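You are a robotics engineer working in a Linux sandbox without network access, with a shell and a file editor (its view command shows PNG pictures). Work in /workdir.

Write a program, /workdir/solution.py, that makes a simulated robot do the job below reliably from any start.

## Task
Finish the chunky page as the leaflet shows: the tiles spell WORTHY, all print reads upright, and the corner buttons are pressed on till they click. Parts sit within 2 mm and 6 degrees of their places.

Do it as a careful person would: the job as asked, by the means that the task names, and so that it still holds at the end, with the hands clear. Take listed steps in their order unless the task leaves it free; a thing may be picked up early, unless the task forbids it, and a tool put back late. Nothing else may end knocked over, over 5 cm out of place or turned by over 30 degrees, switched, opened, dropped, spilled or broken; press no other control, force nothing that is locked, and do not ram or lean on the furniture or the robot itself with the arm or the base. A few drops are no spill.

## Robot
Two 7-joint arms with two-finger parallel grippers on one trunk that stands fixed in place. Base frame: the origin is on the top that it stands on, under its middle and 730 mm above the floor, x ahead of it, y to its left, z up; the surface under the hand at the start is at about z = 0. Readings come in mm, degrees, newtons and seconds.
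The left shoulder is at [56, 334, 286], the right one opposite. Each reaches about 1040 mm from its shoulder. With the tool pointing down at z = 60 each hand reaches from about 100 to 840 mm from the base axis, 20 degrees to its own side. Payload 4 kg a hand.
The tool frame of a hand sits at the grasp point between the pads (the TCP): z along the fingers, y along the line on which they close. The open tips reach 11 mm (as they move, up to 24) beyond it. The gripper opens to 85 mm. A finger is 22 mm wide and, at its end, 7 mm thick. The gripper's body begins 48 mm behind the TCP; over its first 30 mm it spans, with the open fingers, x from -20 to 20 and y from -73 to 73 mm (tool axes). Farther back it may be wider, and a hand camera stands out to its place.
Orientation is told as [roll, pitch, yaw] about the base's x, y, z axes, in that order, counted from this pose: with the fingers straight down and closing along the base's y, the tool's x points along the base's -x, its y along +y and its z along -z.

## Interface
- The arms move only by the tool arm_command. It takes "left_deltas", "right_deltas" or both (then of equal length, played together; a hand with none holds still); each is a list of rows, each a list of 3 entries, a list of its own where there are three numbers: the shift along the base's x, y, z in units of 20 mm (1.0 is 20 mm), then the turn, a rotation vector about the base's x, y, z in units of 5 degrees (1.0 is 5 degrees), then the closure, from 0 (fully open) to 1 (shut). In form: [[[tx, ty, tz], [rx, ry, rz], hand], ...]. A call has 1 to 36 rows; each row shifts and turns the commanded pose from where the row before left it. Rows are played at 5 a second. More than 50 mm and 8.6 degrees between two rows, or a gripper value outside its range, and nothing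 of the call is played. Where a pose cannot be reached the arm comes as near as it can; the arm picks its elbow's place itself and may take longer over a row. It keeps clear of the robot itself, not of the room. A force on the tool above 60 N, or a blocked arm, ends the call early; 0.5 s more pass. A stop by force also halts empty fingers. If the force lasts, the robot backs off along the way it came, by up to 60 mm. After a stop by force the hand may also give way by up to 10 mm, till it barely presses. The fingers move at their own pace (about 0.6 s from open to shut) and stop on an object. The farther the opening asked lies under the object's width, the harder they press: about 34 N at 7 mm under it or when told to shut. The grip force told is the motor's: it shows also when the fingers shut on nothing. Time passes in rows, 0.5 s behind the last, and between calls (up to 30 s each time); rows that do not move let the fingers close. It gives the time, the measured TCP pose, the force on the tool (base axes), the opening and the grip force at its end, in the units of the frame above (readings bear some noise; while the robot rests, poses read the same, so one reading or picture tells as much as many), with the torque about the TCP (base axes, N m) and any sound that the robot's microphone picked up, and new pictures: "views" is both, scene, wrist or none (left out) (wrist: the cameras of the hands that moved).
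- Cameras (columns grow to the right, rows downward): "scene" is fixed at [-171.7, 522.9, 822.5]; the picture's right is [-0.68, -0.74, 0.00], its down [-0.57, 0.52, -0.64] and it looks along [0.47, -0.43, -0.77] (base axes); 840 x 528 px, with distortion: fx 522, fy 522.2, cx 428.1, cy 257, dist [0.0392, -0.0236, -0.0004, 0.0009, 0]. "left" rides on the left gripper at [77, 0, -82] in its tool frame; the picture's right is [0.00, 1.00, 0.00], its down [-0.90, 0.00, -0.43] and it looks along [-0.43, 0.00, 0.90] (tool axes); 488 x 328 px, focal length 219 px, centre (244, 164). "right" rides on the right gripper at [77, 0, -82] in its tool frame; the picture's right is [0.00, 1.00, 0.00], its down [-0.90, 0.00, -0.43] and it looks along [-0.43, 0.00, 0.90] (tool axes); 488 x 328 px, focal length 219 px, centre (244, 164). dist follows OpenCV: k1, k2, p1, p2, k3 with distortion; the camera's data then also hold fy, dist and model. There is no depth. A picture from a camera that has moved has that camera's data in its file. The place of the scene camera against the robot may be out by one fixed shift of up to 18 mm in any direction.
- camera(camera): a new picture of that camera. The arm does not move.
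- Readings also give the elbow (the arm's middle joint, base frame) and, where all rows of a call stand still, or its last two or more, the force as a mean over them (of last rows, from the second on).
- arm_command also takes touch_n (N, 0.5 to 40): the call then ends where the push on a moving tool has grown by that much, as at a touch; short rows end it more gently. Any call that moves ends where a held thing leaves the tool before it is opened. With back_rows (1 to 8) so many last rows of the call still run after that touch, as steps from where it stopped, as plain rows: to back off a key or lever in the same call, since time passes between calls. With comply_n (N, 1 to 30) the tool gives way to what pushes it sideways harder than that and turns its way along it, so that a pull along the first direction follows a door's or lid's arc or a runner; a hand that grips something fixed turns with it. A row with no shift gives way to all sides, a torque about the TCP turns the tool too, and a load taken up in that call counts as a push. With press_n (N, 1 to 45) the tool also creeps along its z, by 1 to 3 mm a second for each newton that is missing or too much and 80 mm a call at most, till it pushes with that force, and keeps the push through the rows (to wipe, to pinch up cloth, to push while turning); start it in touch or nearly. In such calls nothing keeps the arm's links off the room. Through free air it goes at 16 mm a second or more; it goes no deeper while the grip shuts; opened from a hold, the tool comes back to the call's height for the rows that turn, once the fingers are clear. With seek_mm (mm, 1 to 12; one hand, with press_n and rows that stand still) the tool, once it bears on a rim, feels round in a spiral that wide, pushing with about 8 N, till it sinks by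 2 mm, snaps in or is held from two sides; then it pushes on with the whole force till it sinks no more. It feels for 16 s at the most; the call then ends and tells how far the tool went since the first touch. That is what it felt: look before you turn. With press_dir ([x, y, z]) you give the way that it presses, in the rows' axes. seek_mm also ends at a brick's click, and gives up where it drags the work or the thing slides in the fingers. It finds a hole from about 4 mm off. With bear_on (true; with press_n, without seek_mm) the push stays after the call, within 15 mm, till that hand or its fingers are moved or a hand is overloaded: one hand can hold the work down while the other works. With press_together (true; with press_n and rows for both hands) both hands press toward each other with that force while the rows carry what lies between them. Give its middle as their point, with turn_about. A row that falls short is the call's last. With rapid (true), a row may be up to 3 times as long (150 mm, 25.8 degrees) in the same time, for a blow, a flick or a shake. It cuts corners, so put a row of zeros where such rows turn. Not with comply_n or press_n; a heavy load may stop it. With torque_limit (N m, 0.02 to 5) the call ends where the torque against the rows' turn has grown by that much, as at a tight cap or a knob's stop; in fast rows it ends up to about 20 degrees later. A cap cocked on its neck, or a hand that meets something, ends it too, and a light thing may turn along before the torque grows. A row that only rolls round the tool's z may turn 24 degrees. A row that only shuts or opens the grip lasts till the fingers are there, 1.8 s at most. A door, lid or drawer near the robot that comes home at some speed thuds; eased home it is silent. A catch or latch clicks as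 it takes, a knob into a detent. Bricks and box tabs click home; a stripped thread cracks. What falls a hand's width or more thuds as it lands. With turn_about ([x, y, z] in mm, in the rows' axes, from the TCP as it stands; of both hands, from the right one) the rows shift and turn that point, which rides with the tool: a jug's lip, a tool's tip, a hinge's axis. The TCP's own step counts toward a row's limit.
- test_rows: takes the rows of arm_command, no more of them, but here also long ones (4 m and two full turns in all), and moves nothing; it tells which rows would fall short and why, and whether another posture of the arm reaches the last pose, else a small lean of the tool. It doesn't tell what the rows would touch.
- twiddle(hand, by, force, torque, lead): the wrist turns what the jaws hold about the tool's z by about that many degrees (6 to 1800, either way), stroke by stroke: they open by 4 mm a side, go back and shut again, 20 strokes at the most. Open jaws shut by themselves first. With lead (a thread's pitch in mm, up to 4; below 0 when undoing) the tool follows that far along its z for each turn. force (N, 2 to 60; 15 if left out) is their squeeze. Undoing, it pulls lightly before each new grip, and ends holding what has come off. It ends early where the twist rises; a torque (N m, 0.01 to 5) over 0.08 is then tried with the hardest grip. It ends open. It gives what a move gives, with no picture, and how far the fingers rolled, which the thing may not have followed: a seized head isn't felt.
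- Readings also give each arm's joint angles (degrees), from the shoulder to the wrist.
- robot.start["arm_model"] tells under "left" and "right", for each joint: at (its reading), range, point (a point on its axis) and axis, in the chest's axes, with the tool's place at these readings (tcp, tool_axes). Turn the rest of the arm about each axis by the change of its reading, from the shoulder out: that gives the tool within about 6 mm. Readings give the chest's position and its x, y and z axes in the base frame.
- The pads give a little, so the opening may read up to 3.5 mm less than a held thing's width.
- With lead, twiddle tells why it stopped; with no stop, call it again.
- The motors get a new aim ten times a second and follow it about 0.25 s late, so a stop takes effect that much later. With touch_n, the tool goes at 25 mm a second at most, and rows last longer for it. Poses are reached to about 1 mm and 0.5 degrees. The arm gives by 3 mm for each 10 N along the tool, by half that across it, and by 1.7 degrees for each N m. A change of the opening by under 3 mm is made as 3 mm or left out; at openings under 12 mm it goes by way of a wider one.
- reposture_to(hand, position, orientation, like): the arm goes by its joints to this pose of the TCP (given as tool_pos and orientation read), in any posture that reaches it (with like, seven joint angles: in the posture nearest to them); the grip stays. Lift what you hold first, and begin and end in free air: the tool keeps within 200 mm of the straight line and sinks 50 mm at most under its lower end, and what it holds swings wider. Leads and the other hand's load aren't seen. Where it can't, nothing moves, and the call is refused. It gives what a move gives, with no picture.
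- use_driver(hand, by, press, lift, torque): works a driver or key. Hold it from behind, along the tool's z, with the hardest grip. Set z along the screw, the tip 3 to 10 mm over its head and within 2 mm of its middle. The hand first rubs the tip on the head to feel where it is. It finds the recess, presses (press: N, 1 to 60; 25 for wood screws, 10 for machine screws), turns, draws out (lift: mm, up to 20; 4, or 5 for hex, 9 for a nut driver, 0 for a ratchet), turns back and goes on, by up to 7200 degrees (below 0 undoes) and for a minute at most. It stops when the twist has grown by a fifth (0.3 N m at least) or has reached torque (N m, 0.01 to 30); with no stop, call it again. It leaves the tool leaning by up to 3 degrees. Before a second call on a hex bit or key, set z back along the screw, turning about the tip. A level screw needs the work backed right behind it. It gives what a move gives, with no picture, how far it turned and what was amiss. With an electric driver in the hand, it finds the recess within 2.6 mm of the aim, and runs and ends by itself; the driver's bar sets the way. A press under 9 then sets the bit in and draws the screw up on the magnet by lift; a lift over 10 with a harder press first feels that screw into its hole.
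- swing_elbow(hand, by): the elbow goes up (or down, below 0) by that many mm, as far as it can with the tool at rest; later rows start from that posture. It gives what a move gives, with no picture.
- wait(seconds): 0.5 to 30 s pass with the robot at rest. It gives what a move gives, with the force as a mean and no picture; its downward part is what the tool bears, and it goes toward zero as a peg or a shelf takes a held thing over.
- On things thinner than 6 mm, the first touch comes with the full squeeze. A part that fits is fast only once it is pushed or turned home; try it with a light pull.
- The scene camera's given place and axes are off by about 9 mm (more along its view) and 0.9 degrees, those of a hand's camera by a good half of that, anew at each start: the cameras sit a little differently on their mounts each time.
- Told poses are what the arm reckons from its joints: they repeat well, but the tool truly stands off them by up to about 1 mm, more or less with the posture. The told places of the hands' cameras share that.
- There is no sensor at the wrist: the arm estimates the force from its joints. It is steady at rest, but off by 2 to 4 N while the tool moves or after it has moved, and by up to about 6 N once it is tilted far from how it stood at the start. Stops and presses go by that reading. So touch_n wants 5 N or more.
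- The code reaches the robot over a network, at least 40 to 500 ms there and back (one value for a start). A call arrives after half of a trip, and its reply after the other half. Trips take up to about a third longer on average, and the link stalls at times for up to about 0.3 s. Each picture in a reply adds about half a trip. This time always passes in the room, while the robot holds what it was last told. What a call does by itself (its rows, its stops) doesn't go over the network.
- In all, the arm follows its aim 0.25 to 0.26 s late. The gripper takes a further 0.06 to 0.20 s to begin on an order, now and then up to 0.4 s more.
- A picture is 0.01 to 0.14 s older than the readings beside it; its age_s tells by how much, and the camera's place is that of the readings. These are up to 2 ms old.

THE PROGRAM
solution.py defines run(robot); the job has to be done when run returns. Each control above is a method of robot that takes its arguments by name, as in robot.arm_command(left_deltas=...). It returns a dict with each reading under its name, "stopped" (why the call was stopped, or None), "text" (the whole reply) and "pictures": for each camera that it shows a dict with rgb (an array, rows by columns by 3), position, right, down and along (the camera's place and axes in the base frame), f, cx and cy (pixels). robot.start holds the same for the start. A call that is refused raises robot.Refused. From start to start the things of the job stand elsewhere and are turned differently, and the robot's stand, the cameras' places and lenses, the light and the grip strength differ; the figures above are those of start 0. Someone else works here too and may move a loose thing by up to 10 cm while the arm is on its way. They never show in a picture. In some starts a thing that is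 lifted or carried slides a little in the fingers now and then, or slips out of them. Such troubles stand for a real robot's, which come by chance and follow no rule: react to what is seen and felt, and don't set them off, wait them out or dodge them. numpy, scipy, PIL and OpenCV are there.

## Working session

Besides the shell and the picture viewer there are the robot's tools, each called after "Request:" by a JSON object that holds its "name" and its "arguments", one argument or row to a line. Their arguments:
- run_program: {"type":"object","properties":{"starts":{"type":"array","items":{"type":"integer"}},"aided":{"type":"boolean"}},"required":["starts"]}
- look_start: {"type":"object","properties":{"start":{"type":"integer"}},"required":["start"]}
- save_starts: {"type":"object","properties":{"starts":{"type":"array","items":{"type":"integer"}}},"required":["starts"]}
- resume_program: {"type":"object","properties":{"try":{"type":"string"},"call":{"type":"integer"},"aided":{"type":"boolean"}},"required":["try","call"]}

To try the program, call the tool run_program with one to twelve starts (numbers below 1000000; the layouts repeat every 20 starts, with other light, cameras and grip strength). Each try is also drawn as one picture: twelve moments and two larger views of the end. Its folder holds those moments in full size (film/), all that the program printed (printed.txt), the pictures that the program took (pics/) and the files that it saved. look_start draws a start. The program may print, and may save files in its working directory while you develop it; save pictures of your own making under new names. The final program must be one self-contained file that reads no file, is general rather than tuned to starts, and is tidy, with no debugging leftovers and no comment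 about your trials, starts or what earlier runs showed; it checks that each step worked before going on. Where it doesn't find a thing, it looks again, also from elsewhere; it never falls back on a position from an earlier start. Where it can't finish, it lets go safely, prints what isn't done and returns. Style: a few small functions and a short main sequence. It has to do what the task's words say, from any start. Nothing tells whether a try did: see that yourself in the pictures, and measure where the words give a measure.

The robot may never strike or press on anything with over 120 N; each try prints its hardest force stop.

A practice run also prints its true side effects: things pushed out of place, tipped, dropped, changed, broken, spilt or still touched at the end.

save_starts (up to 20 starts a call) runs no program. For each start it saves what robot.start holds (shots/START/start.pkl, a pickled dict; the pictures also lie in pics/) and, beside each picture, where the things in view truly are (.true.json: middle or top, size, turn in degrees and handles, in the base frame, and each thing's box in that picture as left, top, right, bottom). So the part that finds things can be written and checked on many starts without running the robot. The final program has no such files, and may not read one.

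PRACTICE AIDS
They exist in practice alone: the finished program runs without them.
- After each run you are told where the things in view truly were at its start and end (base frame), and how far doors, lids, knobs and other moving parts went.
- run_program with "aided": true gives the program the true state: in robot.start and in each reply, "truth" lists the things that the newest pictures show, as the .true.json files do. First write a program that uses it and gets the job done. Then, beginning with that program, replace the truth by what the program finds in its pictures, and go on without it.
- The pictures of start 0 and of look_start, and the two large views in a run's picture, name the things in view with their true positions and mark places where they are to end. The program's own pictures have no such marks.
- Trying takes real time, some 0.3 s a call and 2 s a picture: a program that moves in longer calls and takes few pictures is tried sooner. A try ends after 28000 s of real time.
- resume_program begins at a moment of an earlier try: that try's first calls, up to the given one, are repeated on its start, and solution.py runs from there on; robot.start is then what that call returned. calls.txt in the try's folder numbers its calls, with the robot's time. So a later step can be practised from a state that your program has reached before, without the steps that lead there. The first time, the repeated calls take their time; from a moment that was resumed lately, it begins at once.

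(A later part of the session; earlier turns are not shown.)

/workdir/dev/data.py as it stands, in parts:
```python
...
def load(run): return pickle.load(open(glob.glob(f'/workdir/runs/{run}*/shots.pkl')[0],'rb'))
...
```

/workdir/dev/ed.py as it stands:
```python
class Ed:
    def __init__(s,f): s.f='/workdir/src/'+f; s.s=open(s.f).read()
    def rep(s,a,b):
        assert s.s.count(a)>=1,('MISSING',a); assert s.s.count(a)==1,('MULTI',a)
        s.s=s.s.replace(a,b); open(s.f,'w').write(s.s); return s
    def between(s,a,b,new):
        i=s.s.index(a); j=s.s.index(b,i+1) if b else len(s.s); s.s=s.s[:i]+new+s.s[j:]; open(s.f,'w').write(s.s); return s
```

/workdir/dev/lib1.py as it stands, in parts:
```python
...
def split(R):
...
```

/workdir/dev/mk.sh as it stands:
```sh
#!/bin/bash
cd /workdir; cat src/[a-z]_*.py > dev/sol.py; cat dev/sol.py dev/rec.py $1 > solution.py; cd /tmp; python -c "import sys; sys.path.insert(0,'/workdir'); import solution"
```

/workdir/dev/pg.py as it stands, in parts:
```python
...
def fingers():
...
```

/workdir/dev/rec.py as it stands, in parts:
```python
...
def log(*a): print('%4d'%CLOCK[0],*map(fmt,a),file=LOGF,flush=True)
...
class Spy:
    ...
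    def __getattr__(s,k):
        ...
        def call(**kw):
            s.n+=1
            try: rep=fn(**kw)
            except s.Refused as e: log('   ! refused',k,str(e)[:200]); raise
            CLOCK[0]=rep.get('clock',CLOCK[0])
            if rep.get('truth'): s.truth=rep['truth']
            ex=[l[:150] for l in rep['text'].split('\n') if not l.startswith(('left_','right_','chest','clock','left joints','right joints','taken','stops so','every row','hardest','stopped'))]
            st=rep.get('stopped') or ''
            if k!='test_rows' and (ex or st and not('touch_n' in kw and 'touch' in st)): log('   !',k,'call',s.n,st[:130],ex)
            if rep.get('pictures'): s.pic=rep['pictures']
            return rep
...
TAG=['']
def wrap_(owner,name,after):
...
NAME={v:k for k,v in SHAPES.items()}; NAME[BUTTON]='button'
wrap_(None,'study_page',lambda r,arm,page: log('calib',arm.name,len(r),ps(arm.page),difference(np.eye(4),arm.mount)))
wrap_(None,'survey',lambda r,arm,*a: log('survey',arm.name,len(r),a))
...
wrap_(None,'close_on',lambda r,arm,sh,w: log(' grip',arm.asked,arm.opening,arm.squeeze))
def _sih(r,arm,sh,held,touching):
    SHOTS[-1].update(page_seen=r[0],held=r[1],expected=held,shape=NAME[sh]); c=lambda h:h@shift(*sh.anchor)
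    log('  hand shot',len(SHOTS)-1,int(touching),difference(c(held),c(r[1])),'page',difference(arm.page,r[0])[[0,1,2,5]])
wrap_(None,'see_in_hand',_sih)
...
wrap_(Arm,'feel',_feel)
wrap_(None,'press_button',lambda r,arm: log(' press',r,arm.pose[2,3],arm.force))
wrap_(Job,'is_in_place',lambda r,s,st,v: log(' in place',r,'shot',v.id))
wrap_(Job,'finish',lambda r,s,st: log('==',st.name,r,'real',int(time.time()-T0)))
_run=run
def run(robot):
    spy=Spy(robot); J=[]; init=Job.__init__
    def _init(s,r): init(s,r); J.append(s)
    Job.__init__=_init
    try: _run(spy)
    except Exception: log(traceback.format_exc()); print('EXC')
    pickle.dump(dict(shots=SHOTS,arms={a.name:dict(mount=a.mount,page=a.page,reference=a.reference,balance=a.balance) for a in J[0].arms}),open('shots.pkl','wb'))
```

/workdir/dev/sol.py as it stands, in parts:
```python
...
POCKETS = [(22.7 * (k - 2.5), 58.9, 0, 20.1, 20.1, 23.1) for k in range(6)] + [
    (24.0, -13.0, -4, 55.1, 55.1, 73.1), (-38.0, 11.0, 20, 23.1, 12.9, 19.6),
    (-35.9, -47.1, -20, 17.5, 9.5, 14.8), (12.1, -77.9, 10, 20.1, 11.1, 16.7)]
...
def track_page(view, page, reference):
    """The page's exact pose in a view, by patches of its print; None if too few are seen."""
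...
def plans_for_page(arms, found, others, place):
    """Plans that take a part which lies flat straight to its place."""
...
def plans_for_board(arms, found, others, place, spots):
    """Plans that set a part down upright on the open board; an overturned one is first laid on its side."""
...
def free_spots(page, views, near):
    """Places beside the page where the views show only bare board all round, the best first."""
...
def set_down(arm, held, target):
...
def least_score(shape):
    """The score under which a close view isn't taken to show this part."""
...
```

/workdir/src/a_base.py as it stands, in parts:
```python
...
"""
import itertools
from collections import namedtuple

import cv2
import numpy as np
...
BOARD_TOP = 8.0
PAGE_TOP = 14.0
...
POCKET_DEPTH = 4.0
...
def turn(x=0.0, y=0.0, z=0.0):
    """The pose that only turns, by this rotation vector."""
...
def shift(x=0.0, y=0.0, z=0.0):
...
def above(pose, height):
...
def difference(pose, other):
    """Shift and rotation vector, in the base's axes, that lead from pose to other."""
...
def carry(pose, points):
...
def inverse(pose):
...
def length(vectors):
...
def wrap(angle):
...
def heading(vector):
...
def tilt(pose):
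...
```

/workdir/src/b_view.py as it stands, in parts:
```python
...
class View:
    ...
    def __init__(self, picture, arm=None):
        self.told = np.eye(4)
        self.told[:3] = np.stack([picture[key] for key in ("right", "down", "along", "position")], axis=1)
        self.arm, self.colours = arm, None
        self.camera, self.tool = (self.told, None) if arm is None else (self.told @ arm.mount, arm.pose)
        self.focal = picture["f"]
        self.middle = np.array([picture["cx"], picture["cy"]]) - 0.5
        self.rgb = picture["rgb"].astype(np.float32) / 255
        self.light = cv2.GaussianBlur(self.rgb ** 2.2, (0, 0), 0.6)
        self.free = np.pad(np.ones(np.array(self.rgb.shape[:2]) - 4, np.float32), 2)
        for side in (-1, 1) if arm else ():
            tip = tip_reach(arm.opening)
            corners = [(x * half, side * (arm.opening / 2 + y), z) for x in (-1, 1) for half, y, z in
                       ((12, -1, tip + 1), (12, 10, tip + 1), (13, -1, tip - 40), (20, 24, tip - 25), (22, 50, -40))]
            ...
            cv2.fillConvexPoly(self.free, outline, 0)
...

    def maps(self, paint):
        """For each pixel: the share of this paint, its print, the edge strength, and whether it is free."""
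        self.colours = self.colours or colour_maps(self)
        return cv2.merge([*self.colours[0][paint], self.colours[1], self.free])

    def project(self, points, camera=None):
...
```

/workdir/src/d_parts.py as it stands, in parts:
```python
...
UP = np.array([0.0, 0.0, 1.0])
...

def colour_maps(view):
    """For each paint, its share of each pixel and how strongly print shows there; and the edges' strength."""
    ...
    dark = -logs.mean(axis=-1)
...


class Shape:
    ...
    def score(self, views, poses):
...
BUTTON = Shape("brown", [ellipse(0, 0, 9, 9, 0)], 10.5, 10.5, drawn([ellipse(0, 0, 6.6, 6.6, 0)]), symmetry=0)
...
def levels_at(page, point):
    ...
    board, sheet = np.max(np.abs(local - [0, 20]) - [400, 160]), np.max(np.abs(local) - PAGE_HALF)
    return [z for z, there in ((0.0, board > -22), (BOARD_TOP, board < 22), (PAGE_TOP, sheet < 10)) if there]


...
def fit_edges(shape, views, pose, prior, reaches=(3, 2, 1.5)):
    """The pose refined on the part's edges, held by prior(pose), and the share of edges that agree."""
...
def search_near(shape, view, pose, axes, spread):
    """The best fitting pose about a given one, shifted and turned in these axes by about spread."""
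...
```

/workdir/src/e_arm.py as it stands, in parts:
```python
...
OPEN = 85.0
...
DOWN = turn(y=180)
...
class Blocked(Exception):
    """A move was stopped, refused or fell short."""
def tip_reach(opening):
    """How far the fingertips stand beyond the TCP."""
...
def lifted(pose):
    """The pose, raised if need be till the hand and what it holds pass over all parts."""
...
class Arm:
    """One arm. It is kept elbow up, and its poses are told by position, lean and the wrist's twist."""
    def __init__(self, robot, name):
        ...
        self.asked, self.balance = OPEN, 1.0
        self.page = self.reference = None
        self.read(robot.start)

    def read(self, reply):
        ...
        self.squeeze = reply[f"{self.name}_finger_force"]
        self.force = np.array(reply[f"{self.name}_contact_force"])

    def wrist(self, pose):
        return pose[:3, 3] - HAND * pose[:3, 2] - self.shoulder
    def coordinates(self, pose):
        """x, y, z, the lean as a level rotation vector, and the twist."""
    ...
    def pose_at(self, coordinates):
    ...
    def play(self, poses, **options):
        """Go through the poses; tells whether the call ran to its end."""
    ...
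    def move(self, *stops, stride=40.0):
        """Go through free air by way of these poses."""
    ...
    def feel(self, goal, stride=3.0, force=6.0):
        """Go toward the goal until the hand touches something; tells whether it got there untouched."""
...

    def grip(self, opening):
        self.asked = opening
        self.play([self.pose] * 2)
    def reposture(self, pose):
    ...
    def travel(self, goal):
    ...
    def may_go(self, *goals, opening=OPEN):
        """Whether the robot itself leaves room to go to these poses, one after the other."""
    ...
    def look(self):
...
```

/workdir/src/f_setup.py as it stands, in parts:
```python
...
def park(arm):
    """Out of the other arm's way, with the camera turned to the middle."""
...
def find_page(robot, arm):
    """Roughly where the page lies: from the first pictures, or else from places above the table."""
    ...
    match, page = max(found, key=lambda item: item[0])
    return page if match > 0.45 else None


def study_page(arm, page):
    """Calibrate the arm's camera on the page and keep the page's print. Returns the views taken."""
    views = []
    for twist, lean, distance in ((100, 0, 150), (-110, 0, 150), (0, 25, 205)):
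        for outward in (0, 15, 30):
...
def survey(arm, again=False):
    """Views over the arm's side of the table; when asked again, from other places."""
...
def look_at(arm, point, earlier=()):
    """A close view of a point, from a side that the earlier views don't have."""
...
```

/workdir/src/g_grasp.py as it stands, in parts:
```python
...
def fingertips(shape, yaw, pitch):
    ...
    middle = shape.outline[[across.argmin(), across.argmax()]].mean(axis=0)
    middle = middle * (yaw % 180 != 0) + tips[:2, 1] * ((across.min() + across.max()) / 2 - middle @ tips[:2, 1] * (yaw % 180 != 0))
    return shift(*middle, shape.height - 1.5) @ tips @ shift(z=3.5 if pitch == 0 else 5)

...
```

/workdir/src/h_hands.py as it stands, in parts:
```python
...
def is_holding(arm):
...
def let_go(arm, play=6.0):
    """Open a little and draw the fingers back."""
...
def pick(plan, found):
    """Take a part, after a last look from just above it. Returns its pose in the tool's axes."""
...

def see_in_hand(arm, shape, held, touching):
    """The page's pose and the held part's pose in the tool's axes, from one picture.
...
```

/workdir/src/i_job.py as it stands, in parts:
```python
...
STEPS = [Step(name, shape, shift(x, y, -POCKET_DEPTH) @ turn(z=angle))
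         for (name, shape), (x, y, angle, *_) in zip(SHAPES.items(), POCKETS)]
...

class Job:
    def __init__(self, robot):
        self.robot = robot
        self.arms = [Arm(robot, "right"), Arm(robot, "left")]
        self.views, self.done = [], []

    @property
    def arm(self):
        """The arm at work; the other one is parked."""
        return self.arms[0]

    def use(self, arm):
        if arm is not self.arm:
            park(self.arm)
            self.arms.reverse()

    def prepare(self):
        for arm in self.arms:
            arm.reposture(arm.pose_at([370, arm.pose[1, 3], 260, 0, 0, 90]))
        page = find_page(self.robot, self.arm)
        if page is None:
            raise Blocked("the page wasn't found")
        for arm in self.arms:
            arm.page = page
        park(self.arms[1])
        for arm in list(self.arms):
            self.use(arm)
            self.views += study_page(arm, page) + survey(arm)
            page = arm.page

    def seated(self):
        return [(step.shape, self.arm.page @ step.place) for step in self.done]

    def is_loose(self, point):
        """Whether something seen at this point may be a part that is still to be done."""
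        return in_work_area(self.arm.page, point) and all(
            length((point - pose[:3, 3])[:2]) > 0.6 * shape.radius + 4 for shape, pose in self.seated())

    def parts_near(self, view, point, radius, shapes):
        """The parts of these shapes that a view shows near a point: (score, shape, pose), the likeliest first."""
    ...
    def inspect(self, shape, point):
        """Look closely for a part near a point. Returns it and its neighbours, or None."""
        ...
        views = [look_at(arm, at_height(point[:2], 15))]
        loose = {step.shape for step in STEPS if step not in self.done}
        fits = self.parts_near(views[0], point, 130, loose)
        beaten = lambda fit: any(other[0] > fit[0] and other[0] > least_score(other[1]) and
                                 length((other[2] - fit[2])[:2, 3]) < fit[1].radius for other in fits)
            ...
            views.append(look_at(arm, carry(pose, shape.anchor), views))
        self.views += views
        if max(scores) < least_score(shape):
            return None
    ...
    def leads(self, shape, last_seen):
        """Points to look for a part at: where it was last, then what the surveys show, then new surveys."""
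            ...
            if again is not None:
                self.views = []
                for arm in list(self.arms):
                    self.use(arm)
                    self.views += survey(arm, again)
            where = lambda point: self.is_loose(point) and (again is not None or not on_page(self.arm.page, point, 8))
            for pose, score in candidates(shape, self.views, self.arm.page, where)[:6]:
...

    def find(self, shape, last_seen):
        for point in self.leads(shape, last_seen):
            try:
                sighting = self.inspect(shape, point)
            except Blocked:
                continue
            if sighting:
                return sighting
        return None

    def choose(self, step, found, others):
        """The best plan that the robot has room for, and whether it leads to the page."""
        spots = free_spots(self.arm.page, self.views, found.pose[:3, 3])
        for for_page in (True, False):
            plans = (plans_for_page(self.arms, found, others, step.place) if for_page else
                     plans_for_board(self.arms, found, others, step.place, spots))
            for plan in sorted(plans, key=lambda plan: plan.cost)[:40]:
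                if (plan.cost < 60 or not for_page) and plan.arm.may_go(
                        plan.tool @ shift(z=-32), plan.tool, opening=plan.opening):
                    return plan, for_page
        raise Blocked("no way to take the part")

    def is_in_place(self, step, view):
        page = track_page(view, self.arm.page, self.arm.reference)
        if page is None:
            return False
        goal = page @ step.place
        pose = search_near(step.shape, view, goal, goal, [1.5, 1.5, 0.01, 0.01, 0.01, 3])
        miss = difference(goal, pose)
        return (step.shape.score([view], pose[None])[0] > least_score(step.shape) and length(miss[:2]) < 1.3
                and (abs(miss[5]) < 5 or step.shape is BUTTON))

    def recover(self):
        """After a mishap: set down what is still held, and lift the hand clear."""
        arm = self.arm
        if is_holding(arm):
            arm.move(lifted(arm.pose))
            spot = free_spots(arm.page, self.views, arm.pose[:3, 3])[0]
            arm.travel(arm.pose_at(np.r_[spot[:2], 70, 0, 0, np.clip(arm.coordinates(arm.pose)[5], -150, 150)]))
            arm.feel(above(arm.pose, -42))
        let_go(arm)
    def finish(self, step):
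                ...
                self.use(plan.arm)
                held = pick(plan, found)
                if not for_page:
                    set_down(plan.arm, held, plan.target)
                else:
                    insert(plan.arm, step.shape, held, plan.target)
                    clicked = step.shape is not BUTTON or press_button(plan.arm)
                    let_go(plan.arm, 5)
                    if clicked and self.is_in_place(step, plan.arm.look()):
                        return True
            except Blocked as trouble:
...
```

View /workdir/pics/h.png

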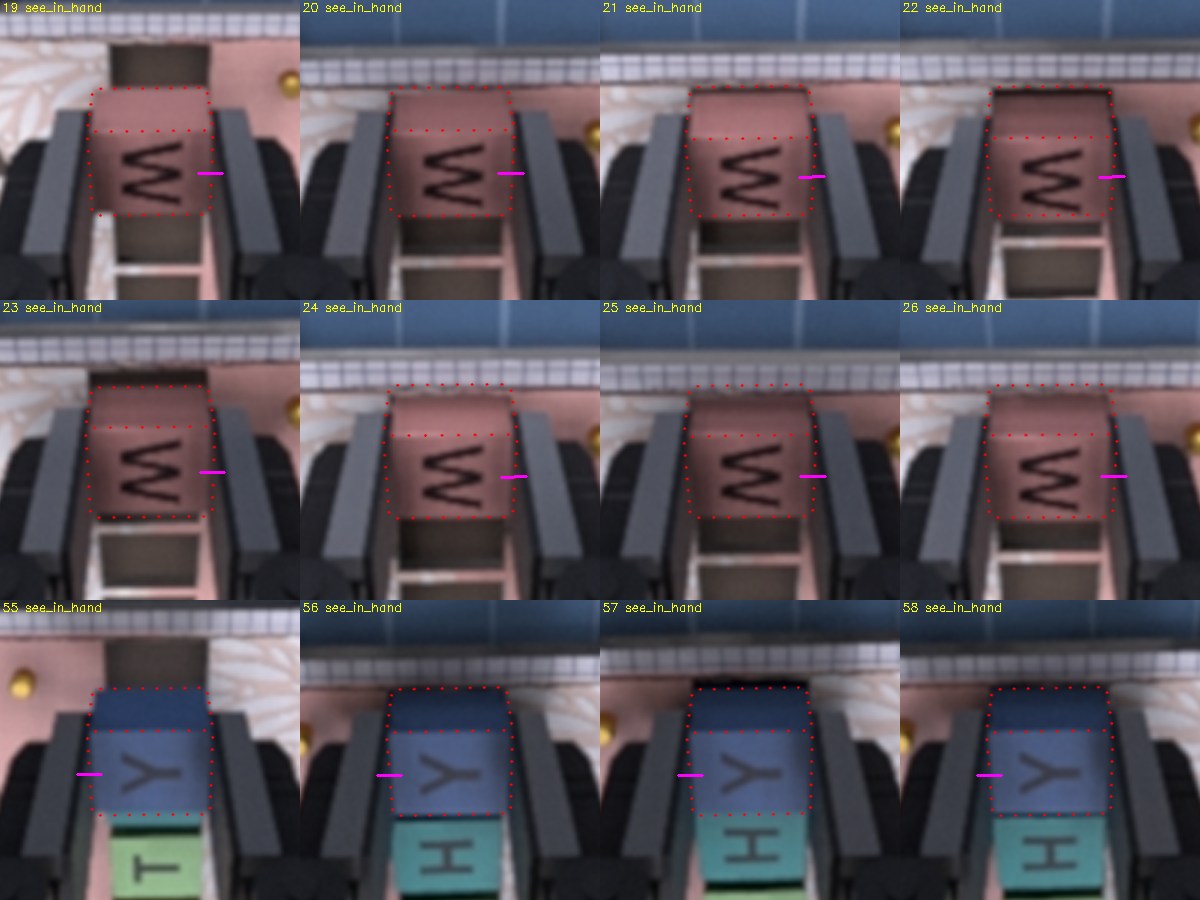

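```bash
cd /workdir/dev && python - <<'EOF'
from data import *
D=load('010_start3')
s=D['shots'][8]
for t in s['truth'][:6]: print(t)
EOF
grep -rh -i -A2 "seek\|since the first\|felt" /workdir/runs/00[4-7]*/printed.txt | cut -c1-330 | head -40
```

```text
{'name': 'pink letter tile', 'centre': [181.0, 193.0, 7.0], 'size': [19.0, 22.0, 14.0], 'yaw': 72.0, 'tilt': 0, 'foot_top_z': [0.0, 14.0]}
{'name': 'orange letter tile', 'centre': [437.0, -72.0, 15.0], 'size': [19.0, 22.0, 14.0], 'yaw': 73.0, 'tilt': 0, 'foot_top_z': [8.0, 22.0]}
{'name': 'yellow letter tile', 'centre': [316.0, 372.0, 15.0], 'size': [19.0, 22.0, 14.0], 'yaw': -179.0, 'tilt': 0, 'foot_top_z': [8.0, 22.0]}
{'name': 'green letter tile', 'centre': [142.0, 146.0, 7.0], 'size': [19.0, 22.0, 14.0], 'yaw': -134.0, 'tilt': 0, 'foot_top_z': [0.0, 14.0]}
{'name': 'teal letter tile', 'centre': [136.0, 227.0, 7.0], 'size': [19.0, 22.0, 14.0], 'yaw': 172.0, 'tilt': 0, 'foot_top_z': [0.0, 14.0]}
{'name': 'blue letter tile', 'centre': [473.0, 286.0, 15.0], 'size': [19.0, 22.0, 14.0], 'yaw': -78.0, 'tilt': 0, 'foot_top_z': [8.0, 22.0]}
  seek 394.9 115.4 40.0 w 22.0 F -0.4 -1.1 0.3 stopped in row 3 (left hand): it sank and bears again, or is held from two sides; the commanded pose is now the measured one ['the left tool went since the first touch: [0.7, 1.9, 0.2]', 'stopped in row 3 (left hand): it sank and bears again, or is held from two sides; the commanded
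  t 49.9
   {'name': 'orange letter tile', 'centre': [395.0, 115.0, 17.0], 'size': [19.0, 22.0, 14.0], 'yaw': -90.0, 'tilt': 0, 'foot_top_z': [10.0, 24.0]} [393.8 114.   14. ]
--
  seek 396.5 92.2 44.0 w 22.0 F -2.1 -0.5 1.3 stopped in row 3 (left hand): it sank and bears again, or is held from two sides; the commanded pose is now the measured one ['the left tool went since the first touch: [2.1, 1.0, -3.3]', 'stopped in row 3 (left hand): it sank and bears again, or is held from two sides; the commanded
  t 110.6
   {'name': 'yellow letter tile', 'centre': [396.0, 92.0, 17.0], 'size': [19.0, 22.0, 14.0], 'yaw': -90.0, 'tilt': 0, 'foot_top_z': [10.0, 24.0]} [393.8  91.3  14. ]
--
  seek 321.6 56.1 35.0 w 54.0 F -0.6 3.0 10.3 None ['the left tool went since the first touch: [-0.6, -0.1, -0.6]']
  t 164.7
   {'name': 'verse plaque', 'centre': [322.0, 56.0, 17.0], 'size': [54.0, 72.0, 13.0], 'yaw': -94.0, 'tilt': 0, 'foot_top_z': [10.0, 23.0]} [322.  56.  14.]
--
  seek 348.3 117.7 43.3 w 31.2 F 4.8 -0.1 5.9 None ['the right tool went since the first touch: [2.1, -0.4, -2.8]']
  t 231.1
   {'name': 'large chunky butterfly', 'centre': [349.0, 118.0, 18.0], 'size': [53.0, 38.0, 15.0], 'yaw': -67.0, 'tilt': 0, 'foot_top_z': [10.0, 25.0]} [346. 118.  14.]
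--
  seek 288.9 117.0 44.0 w 22.4 F -1.0 -0.2 9.0 None ['the right tool went since the first touch: [0.5, 0.7, -3.1]']
  t 287.6
   {'name': 'small chunky butterfly', 'centre': [289.0, 116.0, 18.0], 'size': [40.0, 28.0, 15.0], 'yaw': -110.0, 'tilt': 0, 'foot_top_z': [10.0, 25.0]} [288. 116.  14.]
--
  seek 259.9 69.2 43.9 w 26.8 F -1.3 4.5 5.3 None ['the right tool went since the first touch: [2.2, 1.3, 0.0]']
  t 342.3
   {'name': 'gold chunky butterfly', 'centre': [259.0, 69.0, 18.0], 'size': [46.0, 33.0, 15.0], 'yaw': -80.0, 'tilt': 0, 'foot_top_z': [10.0, 25.0]} [257.  68.  14.]
--
  seek 425.4 22.4 43.5 w 18.0 F 0.1 6.7 3.8 None ['the right tool went since the first touch: [1.0, 0.4, 0.0]']
  t 385.1
   {'name': 'corner button', 'centre': [425.0, 23.0, 21.0], 'size': [18.0, 18.0, 10.0], 'yaw': -90.0, 'tilt': 0, 'foot_top_z': [15.0, 26.0]} [424.  22.  14.]
```

```bash
cd /workdir/dev && python - <<'EOF'
from ed import Ed
Ed('a_base.py').rep("import itertools\nfrom collections import namedtuple\n","import itertools\nimport re\nfrom collections import namedtuple\n")
e=Ed('e_arm.py')
e.rep("""        self.page = self.reference = None
""","""        self.page = self.reference = None
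        self.clicks = 0
""")
e.rep("""        self.force = np.array(reply[f"{self.name}_contact_force"])
""","""        self.force = np.array(reply[f"{self.name}_contact_force"])
        self.clicks += bool(re.search("heard:.*(snap|click)", reply.get("text", "")))
""")
e.rep("""    def grip(self, opening):
""","""    def press(self, force, **options):
        \"\"\"Push along the fingers with this force, then ease off again.\"\"\"
        self.play([self.pose] * 10, press_n=force, **options)
        if length(self.force) > 12:
            self.play([self.pose] * 6, press_n=4)

    def grip(self, opening):
""")
Ed('d_parts.py').rep("""    return [z for z, there in ((0.0, board > -22), (BOARD_TOP, board < 22), (PAGE_TOP, sheet < 10)) if there]
""","""    pocket = length(local - np.array(POCKETS)[:, :2]).min()
    return [z for z, there in ((0.0, board > -22), (BOARD_TOP, board < 22 and sheet > -10), (PAGE_TOP, sheet < 10),
                               (PAGE_TOP - POCKET_DEPTH, pocket < 12)) if there]
""")
Ed('g_grasp.py').between("    middle = middle * (yaw % 180 != 0) + tips","    return shift(*middle","""    if yaw % 180 == 0:
        middle[0] = 0
""")
h=Ed('h_hands.py')
h.between("def see_in_hand",None,'''def see_in_hand(arm, shape, held):
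    """The page's pose, and the held part's pose in the tool's axes: about held, unless it has plainly slid."""
    view = arm.look()
    page = track_page(view, arm.page, arm.reference)
    if page is None or not is_holding(arm):
        raise Blocked("the page or the part in the hand can't be seen")

    def fit(spread):
        start = search_near(shape, view, view.tool @ held, view.tool, spread)
        change = lambda pose: difference(held @ shift(*shape.anchor), inverse(view.tool) @ pose @ shift(*shape.anchor))
        return fit_edges(shape, [view], start, lambda pose: change(pose) / spread)[0]

    kept, slid = fit([0.7, 0.7, 0.5, 0.3, 0.5, 1.5]), fit([3, 0.7, 3, 0.3, 4, 1.5])
    apart = length(view.project(carry(kept, shape.hull)) - view.project(carry(slid, shape.hull))).mean()
    scores = shape.score([view], np.array([kept, slid]))
    return page, inverse(view.tool) @ (slid if apart > 1.2 and scores[1] > scores[0] + 0.1 else kept)


def insert(arm, shape, held, target):
    """Line the held part up with its place by sight and lower it in; on the rim, feel round for the way in."""
    for reach in (2, 3, 4, 4):
        arm.travel(above(arm.page @ target @ inverse(held), 22))
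        page, held = see_in_hand(arm, shape, held)
        arm.page = shift(*page[:2, 3], PAGE_TOP) @ turn(z=heading(page[:, 0]))
        seat = page @ target @ inverse(held)
        if tilt(seat @ DOWN) > 10:
            raise Blocked("the part has slid too far in the fingers")
        arm.move(above(seat, 8), stride=10)
        arm.feel(above(seat, -5), stride=2)
        if arm.pose[2, 3] > seat[2, 3] + (2 if shape is BUTTON else 1):
            arm.press(10, seek_mm=reach)
        if arm.pose[2, 3] < seat[2, 3] + 2.2:
            return
        arm.move(above(arm.pose, 12), stride=10)
    raise Blocked("the part doesn't go into its place")


def press_till_click(arm, clicks):
    """Press on a button until more than so many clicks have been heard; tells whether they have."""
    for force in (25, 38, 45):
        if arm.clicks == clicks:
            arm.press(force)
    return arm.clicks > clicks


def tap(arm, button):
    """Press a button that sits on its stud with the shut fingers."""
    top = carry(button, [0, 0, BUTTON.height + tip_reach(0)])
    arm.asked = 0.0
    arm.travel(above(arm.pose_at(np.r_[top, 0, 0, np.clip(arm.coordinates(arm.pose)[5], -120, 120)]), 25))
    arm.feel(above(arm.pose, -28))
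    press_till_click(arm, arm.clicks)
    arm.move(above(arm.pose, 35))


def bring(plan, found):
    """Carry out a plan that leads to the page; tells whether the part seems to be in its place."""
    arm, shape, clicks = plan.arm, found.shape, plan.arm.clicks
    insert(arm, shape, pick(plan, found), plan.target)
    clicked = shape is BUTTON and press_till_click(arm, clicks)
    let_go(arm, 5)
    return clicked if shape is BUTTON else shows_in_place(arm.look(), shape, plan.target)


def is_at(shape, pose, goal):
    """Whether a part in this pose sits at the goal, well within what is allowed."""
    miss = difference(goal, pose)
    turned = abs(wrap(miss[5] * 360 / shape.symmetry)) * shape.symmetry / 360 if shape.symmetry else 0
    return length(miss[:2]) < 1.5 and abs(miss[2]) < 1.5 and tilt(pose) < 4 and turned < 5


def shows_in_place(view, shape, place):
    page = track_page(view, view.arm.page, view.arm.reference)
    if page is None:
        return False
    goal = page @ place
    pose = search_near(shape, view, goal, goal, [1.5, 1.5, 0.01, 0.01, 0.01, 3])
    return is_at(shape, pose, goal) and shape.score([view], pose[None])[0] > least_score(shape)


''')
EOF
cat /workdir/src/g_grasp.py | sed -n '14,30p'; free -g; nproc
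```

```text
def fingertips(shape, yaw, pitch):
    """The pose of the point between the fingertips, in the part's axes."""
    tips = turn(z=yaw) @ turn(y=pitch) @ DOWN
    if not shape.winged:
        return above(tips, shape.height / 2)
    across = shape.outline @ tips[:2, 1]
    middle = shape.outline[[across.argmin(), across.argmax()]].mean(axis=0)
    if yaw % 180 == 0:
        middle[0] = 0
    return shift(*middle, shape.height - 1.5) @ tips @ shift(z=3.5 if pitch == 0 else 5)


def contact(shape, tips):
    """The fingertips centred on the part, its width between them, and how doubtful that hold is."""
    points = carry(inverse(tips), shape.shell)
               total        used        free      shared  buff/cache   available
Mem:               3           0           3           0           0           3
Swap:              0           0           0
2
```

```bash
cd /workdir/dev && python - <<'EOF'
from ed import Ed
Ed('a_base.py').rep("import itertools\nimport re\nfrom collections import namedtuple\n","import contextlib\nimport functools\nimport itertools\nimport re\nfrom collections import namedtuple\n")
b=Ed('b_view.py')
b.rep("        self.arm, self.colours = arm, None\n","        self.arm = arm\n")
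b.rep("""        self.colours = self.colours or colour_maps(self)
        return cv2.merge([*self.colours[0][paint], self.colours[1], self.free])
""","""        paints, edge = colour_maps(self)
        return cv2.merge([*paints[paint], edge, self.free])

    def ignore(self, point, radius):
        \"\"\"Leave out what was seen about this point.\"\"\"
        depth = (point - self.camera[:3, 3]) @ self.camera[:3, 2]
        if depth > 50:
            cv2.circle(self.free, self.project(point).astype(int).tolist(), int(radius * self.focal / depth), 0, -1)
""")
Ed('d_parts.py').rep("def colour_maps(view):","@functools.lru_cache(maxsize=5)\ndef colour_maps(view):")
j=Ed('i_job.py')
j.between("class Job:","    def seated(self)",'''class Job:
    def __init__(self, robot):
        self.robot = robot
        self.arms = [Arm(robot, "right"), Arm(robot, "left")]
        self.surveys, self.close_views, self.done = [], [], []

    @property
    def arm(self):
        """The arm at work; the other one is parked."""
        return self.arms[0]

    @property
    def views(self):
        return self.surveys + self.close_views

    def missing(self):
        return [step for step in STEPS if step not in self.done]

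    def use(self, arm):
        if arm is not self.arm:
            park(self.arm)
            arm.page = self.arm.page
            self.arms.reverse()

    def prepare(self):
        """Find the page, calibrate both hand cameras on it and look over the table."""
        for arm in self.arms:
            arm.reposture(arm.pose_at([370, arm.pose[1, 3], 260, 0, 0, 90]))
        page = find_page(self.robot, self.arm)
        for arm in self.arms:
            arm.page = page
        park(self.arms[1])
        self.surveys = []
        for arm in list(self.arms):
            self.use(arm)
            self.surveys += study_page(arm) + survey(arm)

''')
j.rep("""        loose = {step.shape for step in STEPS if step not in self.done}
        fits = self.parts_near(views[0], point, 130, loose)
""","""        fits = self.parts_near(views[0], point, 130, {step.shape for step in self.missing()})
""")
j.rep("        self.views += views\n","        self.close_views = (self.close_views + views)[-6:]\n")
j.rep("""                self.views = []
                for arm in list(self.arms):
                    self.use(arm)
                    self.views += survey(arm, again)
""","""                self.surveys, self.close_views = self.surveys[-10:] if not again else [], []
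                for arm in list(self.arms):
                    self.use(arm)
                    self.surveys += survey(arm, again)
""")
j.between("    def find(self",None,'''    def find(self, shape, last_seen):
        for point in self.leads(shape, last_seen):
            with contextlib.suppress(Blocked):
                sighting = self.inspect(shape, point)
                if sighting:
                    return sighting
        return None, None

    def choose(self, step, found, others):
        """The best plan that the robot has room for, and whether it leads to the page."""
        for for_page in (True, False):
            plans = (plans_for_page(self.arms, found, others, step.place) if for_page else
                     plans_for_board(self.arms, found, others, step.place, self.spots(found.pose)))
            for plan in sorted(plans, key=lambda plan: plan.cost)[:40]:
                if (plan.cost < 60 or not for_page) and plan.arm.may_go(
                        plan.tool @ shift(z=-32), plan.tool, opening=plan.opening):
                    return plan, for_page
        raise Blocked("no way to take the part")

    def spots(self, near):
        return free_spots(self.arm.page, self.views, near[:3, 3])

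    def advance(self, step, found, others):
        """Move a part to its place, or else to where it can be taken better; tells whether it is in place."""
        if is_at(step.shape, found.pose, self.arm.page @ step.place):
            if step.shape is BUTTON:
                tap(self.arm, found.pose)
            return True
        plan, for_page = self.choose(step, found, others)
        self.use(plan.arm)
        for view in self.views:
            if view not in found.views:
                view.ignore(carry(found.pose, step.shape.anchor), step.shape.radius + 4)
        if for_page:
            return bring(plan, found)
        set_down(plan.arm, pick(plan, found), plan.target)
        return False

    def recover(self):
        """After a mishap: set down on the board what is still held, and lift the hand clear."""
        arm = self.arm
        with contextlib.suppress(Blocked):
            arm.move(lifted(arm.pose), stride=15) if is_holding(arm) else let_go(arm)
        for spot in self.spots(arm.pose):
            if is_holding(arm):
                with contextlib.suppress(Blocked):
                    twist = np.clip(arm.coordinates(arm.pose)[5], -140, 140)
                    arm.travel(arm.pose_at(np.r_[spot[:2], 70, 0, 0, twist]))
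                    arm.feel(above(arm.pose, -42))
                    let_go(arm)

    def finish(self, step):
        """Find one part and bring it to its place, again and again if need be."""
        last_seen = None
        for _ in range(8):
            try:
                found, others = self.find(step.shape, last_seen)
                if found is None:
                    return
                last_seen = carry(found.pose, step.shape.anchor)
                if self.advance(step, found, others):
                    self.done.append(step)
                    return
            except Blocked:
                self.recover()
            if carry(self.arm.pose, 24 * UP)[2] < 75:
                last_seen = carry(self.arm.pose, 40 * UP)

    def check(self):
        """Look the page over; what no view shows in its place counts as not done."""
        self.arm.asked, views, doubtful = OPEN, [], self.done
        while doubtful and len(views) < 4:
            point = self.arm.page @ doubtful[0].place if views else self.arm.page
            views.append(look_at(self.arm, point[:3, 3], views[1:]))
            doubtful = [step for step in doubtful if not shows_in_place(views[-1], step.shape, step.place)]
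        self.done = [step for step in self.done if step not in doubtful]

    def withdraw(self):
        for arm in self.arms:
            with contextlib.suppress(Blocked):
                park(arm)


''')
f=Ed('f_setup.py')
f.rep("    return page if match > 0.45 else None\n","""    if match < 0.45:
        raise Blocked("the page wasn't found")
    return page
""")
f.rep("""def study_page(arm, page):
    \"\"\"Calibrate the arm's camera on the page and keep the page's print. Returns the views taken.\"\"\"
    views = []
""","""def study_page(arm):
    \"\"\"Calibrate the arm's camera on the page and keep the page's print. Returns the views taken.\"\"\"
    page, views = arm.page, []
""")
open('/workdir/src/z_run.py','w').write('''def run(robot):
    job = Job(robot)
    try:
        job.prepare()
        for _ in range(3):
            for step in job.missing():
                job.finish(step)
            job.check()
            if not job.missing():
                break
    except Blocked as trouble:
        print("Stopped:", trouble)
    job.withdraw()
    missing = ", ".join(step.name for step in job.missing())
    print(f"Not done: {missing}" if missing else "The page is finished.")
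''')
s=open('rec.py').read()
s=s.replace("and (ex or st and not('touch_n' in kw and 'touch' in st)): log('   !',k,'call',s.n,st[:130],ex)","and (ex or st and not('changed by as much' in st)): log('   !',k,'call',s.n,st[:130].replace('; the commanded pose is now the measured one',''),[e for e in ex if 'stopped in' not in e])")
s=s.replace("lambda r,arm,page: log('calib'","lambda r,arm: log('calib'")
s=s.replace("def _sih(r,arm,sh,held,touching):","def _sih(r,arm,sh,held):").replace("int(touching),","")
s=s.replace("""wrap_(None,'press_button',lambda r,arm: log(' press',r,arm.pose[2,3],arm.force))
wrap_(Job,'is_in_place',lambda r,s,st,v: log(' in place',r,'shot',v.id))
wrap_(Job,'finish',lambda r,s,st: log('==',st.name,r,'real',int(time.time()-T0)))
""","""_press=Arm.press
def press(arm,force,**k):
    p=arm.pose; _press(arm,force,**k); log('  press',force,k,difference(p,arm.pose)[:3],'F',arm.force)
Arm.press=press
def _sip(r,v,sh,place):
    if not r or TAG[0]!='check':
        page=track_page(v,v.arm.page,v.arm.reference)
        if page is None: return log(' in place: no page, shot',v.id)
        g=page@place; pose=search_near(sh,v,g,g,[1.5,1.5,.01,.01,.01,3]); log(' in place',r,NAME[sh],'shot',v.id,difference(g,pose)[[0,1,5]],float(sh.score([v],pose[None])[0]))
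wrap_(None,'shows_in_place',_sip)
wrap_(None,'tap',lambda r,*a: log(' tapped'))
wrap_(Job,'check',lambda r,s: log('== check',[x.name for x in s.missing()]))
wrap_(Job,'finish',lambda r,s,st: log('==',st.name,st in s.done,'real',int(time.time()-T0),'cpu',int(time.process_time())))
import os,socket,resource
log(socket.gethostname(),os.cpu_count(),os.path.exists('/workdir/src'),os.environ.get('OMP_NUM_THREADS'))
""")
s=s.replace("    pickle.dump(dict(shots","    log('rss',resource.getrusage(0).ru_maxrss//1000)\n    pickle.dump(dict(shots")
open('rec.py','w').write(s)
EOF
grep -n "Step = " -A4 /workdir/src/i_job.py; ./mk.sh; hostname; cat /tmp/log.txt
```

```text
3:Step = namedtuple("Step", "name shape place")
4-STEPS = [Step(name, shape, shift(x, y, -POCKET_DEPTH) @ turn(z=angle))
5-         for (name, shape), (x, y, angle, *_) in zip(SHAPES.items(), POCKETS)]
6-STEPS += [Step(f"button {k + 1}", BUTTON, shift(x, y)) for k, (x, y) in enumerate(STUDS)]
7-
   0 vm 2 True Nonebash: hostname: command not found
```

```bash
cd /workdir/dev && python - <<'EOF'
from ed import Ed
j=Ed('i_job.py')
j.between("        for view in self.views:\n            if view not in found.views","    def recover",'''        held = pick(plan, found)
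        for view in self.views:
            view.ignore(carry(found.pose, step.shape.anchor), step.shape.radius + 4)
        if for_page:
            return put_in(plan.arm, step.shape, held, plan.target)
        set_down(plan.arm, held, plan.target)
        return False

''')
h=Ed('h_hands.py')
h.between("def bring(","    clicked = shape",'''def put_in(arm, shape, held, target):
    """Put the held part into its place and let go; tells whether it is there."""
    clicks = arm.clicks
    insert(arm, shape, held, target)
''')
h.rep("shows_in_place(arm.look(), shape, plan.target)","shows_in_place(arm.look(), shape, target)")
EOF
./mk.sh; cat > /workdir/dev/sum.py <<'EOF'
# summary of a batch: python sum.py 012 [-v]
import sys,glob,re
for d in sorted(glob.glob(f'/workdir/runs/{sys.argv[1]}*'),key=lambda d:int(d.split('start')[1])):
    L=open(d+'/log.txt').read().split('\n')
    n=lambda p:sum(p in l for l in L)
    print('#####',d.split('/')[-1],open(d+'/printed.txt').read().strip()[-150:],'| t',L[-2][:5],'seeks',n('seek_mm'),'hand',n('hand shot'),'staged',n('plan board'),'inspNone',sum('inspect' in l and l.endswith('None') for l in L),[l[5:] for l in L if 'real' in l][-1:],[l[5:] for l in L if 'rss' in l])
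    for l in L:
        if any(k in l for k in('BLOCKED','False','Traceback','Error','no page','tapped','thud','crack','left the')) or 'check [' in l and '[]' not in l: print(l[:190])
EOF
```

```text
(no output)
```

Request:
{"name": "run_program", "arguments": {
  "starts": [1,6,9],
  "aided": true
}}

```text
start 1: the program ran to its end; ended at 14438 s after 7953 calls; force stops 17, the hardest at 127 N; side effects: none; picture: runs/012_start1/film.png
truly, at the start (base frame, mm): pink letter tile middle [241.0, 475.0, 15.0], turned -118.0 degrees; orange letter tile middle [449.0, 222.0, 15.0], turned 135.0 degrees; yellow letter tile middle [385.0, 392.0, 15.0], turned 104.0 degrees; green letter tile middle [281.0, 275.0, 15.0], turned 152.0 degrees; teal letter tile middle [225.0, 302.0, 15.0], turned -117.0 degrees; blue letter tile middle [381.0, 351.0, 15.0], turned 110.0 degrees; verse plaque middle [440.0, 407.0, 15.0], turned -4.0 degrees; large chunky butterfly middle [457.0, -71.0, 16.0], turned 95.0 degrees; small chunky butterfly middle [379.0, -192.0, 16.0], turned 88.0 degrees; gold chunky butterfly middle [476.0, -175.0, 16.0], turned 136.0 degrees; corner button middle [355.0, -95.0, 13.0], turned -56.0 degrees; corner button middle [332.0, -246.0, 13.0], turned 97.0 degrees; corner button middle [240.0, -228.0, 13.0], turned -38.0 degrees; corner button middle [181.0, -129.0, 5.0], turned -56.0 degrees; chunky page middle [335.0, 80.0, 14.0], turned -90.0 degrees; blue project board middle [355.0, 80.0, 8.0], turned -90.0 degrees
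truly, at the end (base frame, mm): pink letter tile middle [339.0, -93.0, 24.0], turned -38.0 degrees; green letter tile middle [389.0, 227.0, 15.0], turned -78.0 degrees; teal letter tile middle [389.0, 227.0, 29.0], turned -78.0 degrees; verse plaque middle [412.0, 307.0, 28.0], turned -88.0 degrees; large chunky butterfly middle [303.0, -213.0, 47.0], turned -76.0 degrees; small chunky butterfly middle [293.0, -188.0, 41.0], turned -57.0 degrees; gold chunky butterfly middle [294.0, -144.0, 16.0], turned -102.0 degrees; corner button middle [420.0, 95.0, 17.0], turned -104.0 degrees; corner button middle [376.0, -92.0, 22.0], turned -28.0 degrees; corner button middle [356.0, -69.0, 23.0], turned 30.0 degrees; corner button middle [249.0, -209.0, 50.0], turned 39.0 degrees; blue ribbon reel middle [345.0, -415.0, 9.0], turned -90.0 degrees; shut green tin middle [357.0, 575.0, 11.0], turned -85.0 degrees; red ribbon reel middle [250.0, -420.0, 9.0], turned -90.0 degrees; white ribbon reel middle [302.0, -482.0, 9.0], turned -90.0 degrees; chunky page middle [348.0, -176.0, 30.0], turned -38.0 degrees
Not done: tile W, tile O, tile R, tile T, tile H, tile Y, plaque, large butterfly, small butterfly, gold butterfly, button 1, button 2, button 3, button 4

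start 6: the program ran to its end; ended at 2125 s after 1390 calls; force stops 0; side effects: none; picture: runs/012_start6/film.png
truly, at the start (base frame, mm): pink letter tile middle [286.0, 401.0, 15.0], turned -95.0 degrees; orange letter tile middle [480.0, 255.0, 15.0], turned 25.0 degrees; yellow letter tile middle [396.0, 572.0, 15.0], turned 144.0 degrees; green letter tile middle [196.0, 376.0, 15.0], turned 38.0 degrees; blue letter tile middle [389.0, 522.0, 15.0], turned 178.0 degrees; verse plaque middle [500.0, 489.0, 15.0], turned -151.0 degrees; large chunky butterfly middle [471.0, -28.0, 16.0], turned -50.0 degrees; small chunky butterfly middle [502.0, -152.0, 16.0], turned 40.0 degrees; gold chunky butterfly middle [479.0, -217.0, 16.0], turned -179.0 degrees; corner button middle [466.0, 77.0, 13.0], turned -101.0 degrees; corner button middle [332.0, -167.0, 13.0], turned 179.0 degrees; corner button middle [262.0, -195.0, 13.0], turned -46.0 degrees; corner button middle [262.0, 64.0, 13.0], turned 42.0 degrees; shut green tin middle [357.0, 675.0, 11.0], turned -85.0 degrees; shut orange tin middle [308.0, 742.0, 11.0], turned -110.0 degrees; chunky page middle [335.0, 180.0, 14.0], turned -90.0 degrees
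truly, at the end (base frame, mm): pink letter tile middle [495.0, 118.0, 23.0], turned -116.0 degrees; orange letter tile middle [485.0, 98.0, 22.0], turned 64.0 degrees; yellow letter tile middle [474.0, 78.0, 21.0], turned -116.0 degrees; green letter tile middle [464.0, 57.0, 21.0], turned -116.0 degrees; teal letter tile middle [454.0, 37.0, 20.0], turned 64.0 degrees; blue letter tile middle [444.0, 16.0, 19.0], turned -116.0 degrees; verse plaque middle [395.0, 77.0, 22.0], turned -120.0 degrees; large chunky butterfly middle [445.0, 122.0, 24.0], turned -96.0 degrees; small chunky butterfly middle [391.0, 145.0, 26.0], turned -136.0 degrees; gold chunky butterfly middle [343.0, 117.0, 26.0], turned -107.0 degrees; corner button middle [522.0, 107.0, 24.0], turned -162.0 degrees; corner button middle [362.0, 185.0, 30.0], turned -174.0 degrees; corner button middle [311.0, 81.0, 27.0], turned -48.0 degrees; corner button middle [470.0, 3.0, 20.0], turned 13.0 degrees; shut green tin middle [357.0, 675.0, 11.0], turned -85.0 degrees; blue ribbon reel middle [345.0, -315.0, 9.0], turned -90.0 degrees
Not done: tile W, tile O, tile R, tile T, tile H, tile Y, plaque, large butterfly, small butterfly, gold butterfly, button 1, button 2, button 3, button 4

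start 9: the program ran to its end; ended at 3653 s after 1742 calls; force stops 0; side effects: none; picture: runs/012_start9/film.png
truly, at the start (base frame, mm): pink letter tile middle [285.0, 419.0, 15.0], turned 69.0 degrees; orange letter tile middle [472.0, 125.0, 15.0], turned -96.0 degrees; yellow letter tile middle [410.0, 382.0, 15.0], turned 128.0 degrees; green letter tile middle [304.0, 518.0, 15.0], turned -167.0 degrees; teal letter tile middle [245.0, 546.0, 7.0], turned -35.0 degrees; blue letter tile middle [417.0, 484.0, 15.0], turned -81.0 degrees; verse plaque middle [507.0, 406.0, 15.0], turned 54.0 degrees; large chunky butterfly middle [487.0, -20.0, 16.0], turned 161.0 degrees; small chunky butterfly middle [498.0, -252.0, 16.0], turned 152.0 degrees; gold chunky butterfly middle [311.0, -245.0, 16.0], turned -136.0 degrees; corner button middle [378.0, -1.0, 13.0], turned 59.0 degrees; corner button middle [383.0, -197.0, 13.0], turned 38.0 degrees; corner button middle [213.0, -227.0, 13.0], turned 171.0 degrees; corner button middle [244.0, -14.0, 13.0], turned -46.0 degrees; shut green tin middle [357.0, 625.0, 11.0], turned -85.0 degrees; chunky page middle [335.0, 130.0, 14.0], turned -90.0 degrees
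truly, at the end (base frame, mm): pink letter tile middle [395.0, 188.0, 17.0], turned -90.0 degrees; orange letter tile middle [395.0, 165.0, 17.0], turned -90.0 degrees; yellow letter tile middle [395.0, 142.0, 17.0], turned -90.0 degrees; green letter tile middle [395.0, 119.0, 17.0], turned -90.0 degrees; teal letter tile middle [395.0, 97.0, 17.0], turned 90.0 degrees; blue letter tile middle [395.0, 74.0, 17.0], turned -90.0 degrees; verse plaque middle [323.0, 107.0, 17.0], turned -94.0 degrees; large chunky butterfly middle [348.0, 169.0, 18.0], turned -70.0 degrees; small chunky butterfly middle [290.0, 166.0, 18.0], turned -110.0 degrees; gold chunky butterfly middle [259.0, 118.0, 18.0], turned -80.0 degrees; corner button middle [424.0, 73.0, 19.0], turned 65.0 degrees; corner button middle [424.0, 189.0, 19.0], turned 26.0 degrees; corner button middle [246.0, 73.0, 19.0], turned -39.0 degrees; corner button middle [246.0, 189.0, 19.0], turned -43.0 degrees; shut green tin middle [357.0, 625.0, 11.0], turned -85.0 degrees; blue ribbon reel middle [345.0, -365.0, 9.0], turned -90.0 degrees
Not done: button 1, button 2
```

```bash
cd /workdir; head -1 runs/012_start6/log.txt; grep -v "in place True\|grip\|== tile" runs/012_start6/log.txt | awk '/gold butterfly True/{f=1} f' | head -70 | cut -c1-200
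```

```text
   0 vm 2 True 1
 894 == gold butterfly True real 973 cpu 79
 906  inspect button [465 77] right shot 78 ([466, 78, 8, 36, 0], [1.78], [])
 906  plan page right cost 1.46 w 18.07 30.07 lean 0 
 913   feel free [-0.19 -0.51 -0.13 0.18] F [-1.30 -2.30 3.40]
 923   hand shot 80 [-0.42 -0.09 -0.08 -0.00 0.40 0.01] page [0.22 -0.53 0.57 0.07]
 927   feel touch [-0.85 0.30 8.52 -0.18] F [-0.80 -2.60 1.90]
 930    ! arm_command call 554 stopped in row 10 (right hand): it sank and bears again, or is held from two sides ['the right tool went since the first touch: [-0.3, -0.5, -4.0]', 'heard: snap']
 930   press 10 {'seek_mm': 2} [-0.20 -0.40 -3.90] F [-1.20 -2.30 2.90]
 933 == button 1 True real 1024 cpu 88
 942  inspect button [262 64] right shot 81 ([261, 65, 8, -12, 0], [1.95], [])
 942  plan page right cost 0.16 w 18.06 30.06 lean 0 
 948   feel free [-0.20 0.00 0.29 0.05] F [-0.40 -1.90 2.20]
 954   hand shot 83 [-0.06 0.12 0.19 -0.00 0.09 -0.00] page [0.64 -0.17 0.59 -0.11]
 958   feel touch [0.39 0.30 8.94 0.08] F [-0.70 -1.70 1.70]
 963    ! arm_command call 575 stopped in row 10 (right hand): it sank and bears again, or is held from two sides ['the right tool went since the first touch: [-2.9, -0.4, -4.8]', 'heard: snap']
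 963   press 10 {'seek_mm': 2} [-2.50 -0.30 -5.10] F [-0.30 -2.00 2.50]
 966 == button 2 True real 1070 cpu 96
 975  inspect button [332 -166] right shot 84 ([332, -167, 8, 72, 0], [1.99], [])
 975  plan page right cost 0.18 w 18.06 30.06 lean 0 
 982   feel free [-0.10 0.04 0.95 -0.18] F [-0.80 -1.70 3.40]
 989   hand shot 86 [-0.94 0.20 -0.23 0.04 0.15 0.00] page [-0.73 0.85 0.17 -0.09]
 993   feel touch [-0.63 0.02 8.49 0.09] F [-0.80 -1.60 1.80]
 995    ! arm_command call 596 stopped in row 9 (right hand): it sank and bears again, or is held from two sides ['the right tool went since the first touch: [-0.5, -0.1, -3.9]', 'heard: snap']
 995   press 10 {'seek_mm': 2} [-0.60 0.00 -4.30] F [-0.80 -3.00 2.40]
 999 == button 3 True real 1109 cpu 102
1007  inspect button [262 -194] right shot 87 ([261, -195, 8, -103, 0], [2.09], [])
1007  plan board right cost 9.00 w 18.06 30.06 lean 15 ([291, -19, 8, -90, 0], 15)
1036   feel free [0.40 0.02 -0.29 -0.02] F [-0.30 -2.10 0.90]
1045   feel touch [-0.38 -0.28 3.73 -0.12] F [-3.70 -2.60 3.40]
1051  inspect button [291 -19.00] right shot 89 ([290, -19, 8, 164, 0], [2.05], [])
1051  plan page right cost 0.21 w 18.07 30.07 lean 0 
1058   feel free [0.09 -0.38 0.34 0.14] F [-0.30 -2.00 3.00]
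1064   hand shot 91 [0.34 0.42 0.41 -0.01 -0.08 0.00] page [-0.39 0.16 0.62 -0.06]
1068   feel touch [-0.17 -0.06 4.89 0.13] F [-0.80 -1.50 3.20]
1070    ! arm_command call 677  ['heard: snap']
1072   press 25 {} [0.20 0.30 -1.60] F [-0.60 -1.70 4.90]
1076 == button 4 True real 1211 cpu 109
1078  in place False button shot 92 [-1.42 -0.22 1.19] 1.37
1078  in place False button shot 92 [-1.52 0.11 0.82] 1.39
1089  in place False button shot 93 [-0.80 0.07 -0.52] 1.23
1089  in place False button shot 93 [-1.10 0.52 -0.56] 1.41
1103  in place False button shot 94 [-0.68 0.19 0.87] 1.25
1103  in place False button shot 94 [0.00 -0.00 0.00] 0.00
1116  in place False button shot 95 [0.00 0.00 0.00] 0.00
1116 == check ['button 2']
1125  inspect button [264 -296] right shot 96 None
1128  inspect button [269 -307] right shot 97 None
1173 survey right 5 (True,)
1219 survey left 5 (True,)
1257  inspect button [336 121] left shot 110 None
1285  inspect button [316 229] left shot 113 None
1316  inspect button [308 125] left shot 116 None
1320  inspect button [309 195] left shot 117 None
1348  inspect button [326 117] left shot 120 None
1362  inspect button [266 -301] right shot 121 None
1396 survey right 4 (False,)
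1433 survey left 4 (False,)
1448  inspect button [245 124] left shot 130 None
1452  inspect button [243 252] left shot 131 None
1456  inspect button [247 109] left shot 132 None
1482  inspect button [336 121] left shot 135 None
1487  inspect button [350 194] left shot 136 None
1490  inspect button [316 229] left shot 137 None
1490 == button 2 False real 1587 cpu 153
1493  in place False button shot 138 [-1.70 -0.53 0.08] 1.33
1493  in place False button shot 138 [-1.55 -0.08 1.45] 1.58
1503  in place False button shot 139 [-1.23 -0.18 -0.15] 1.23
1503  in place False button shot 139 [0.00 0.00 0.00] 0.00
1517  in place False button shot 140 [-0.31 -0.09 -0.98] 1.13
1517  in place False button shot 140 [-0.00 0.00 0.00] 0.00
```

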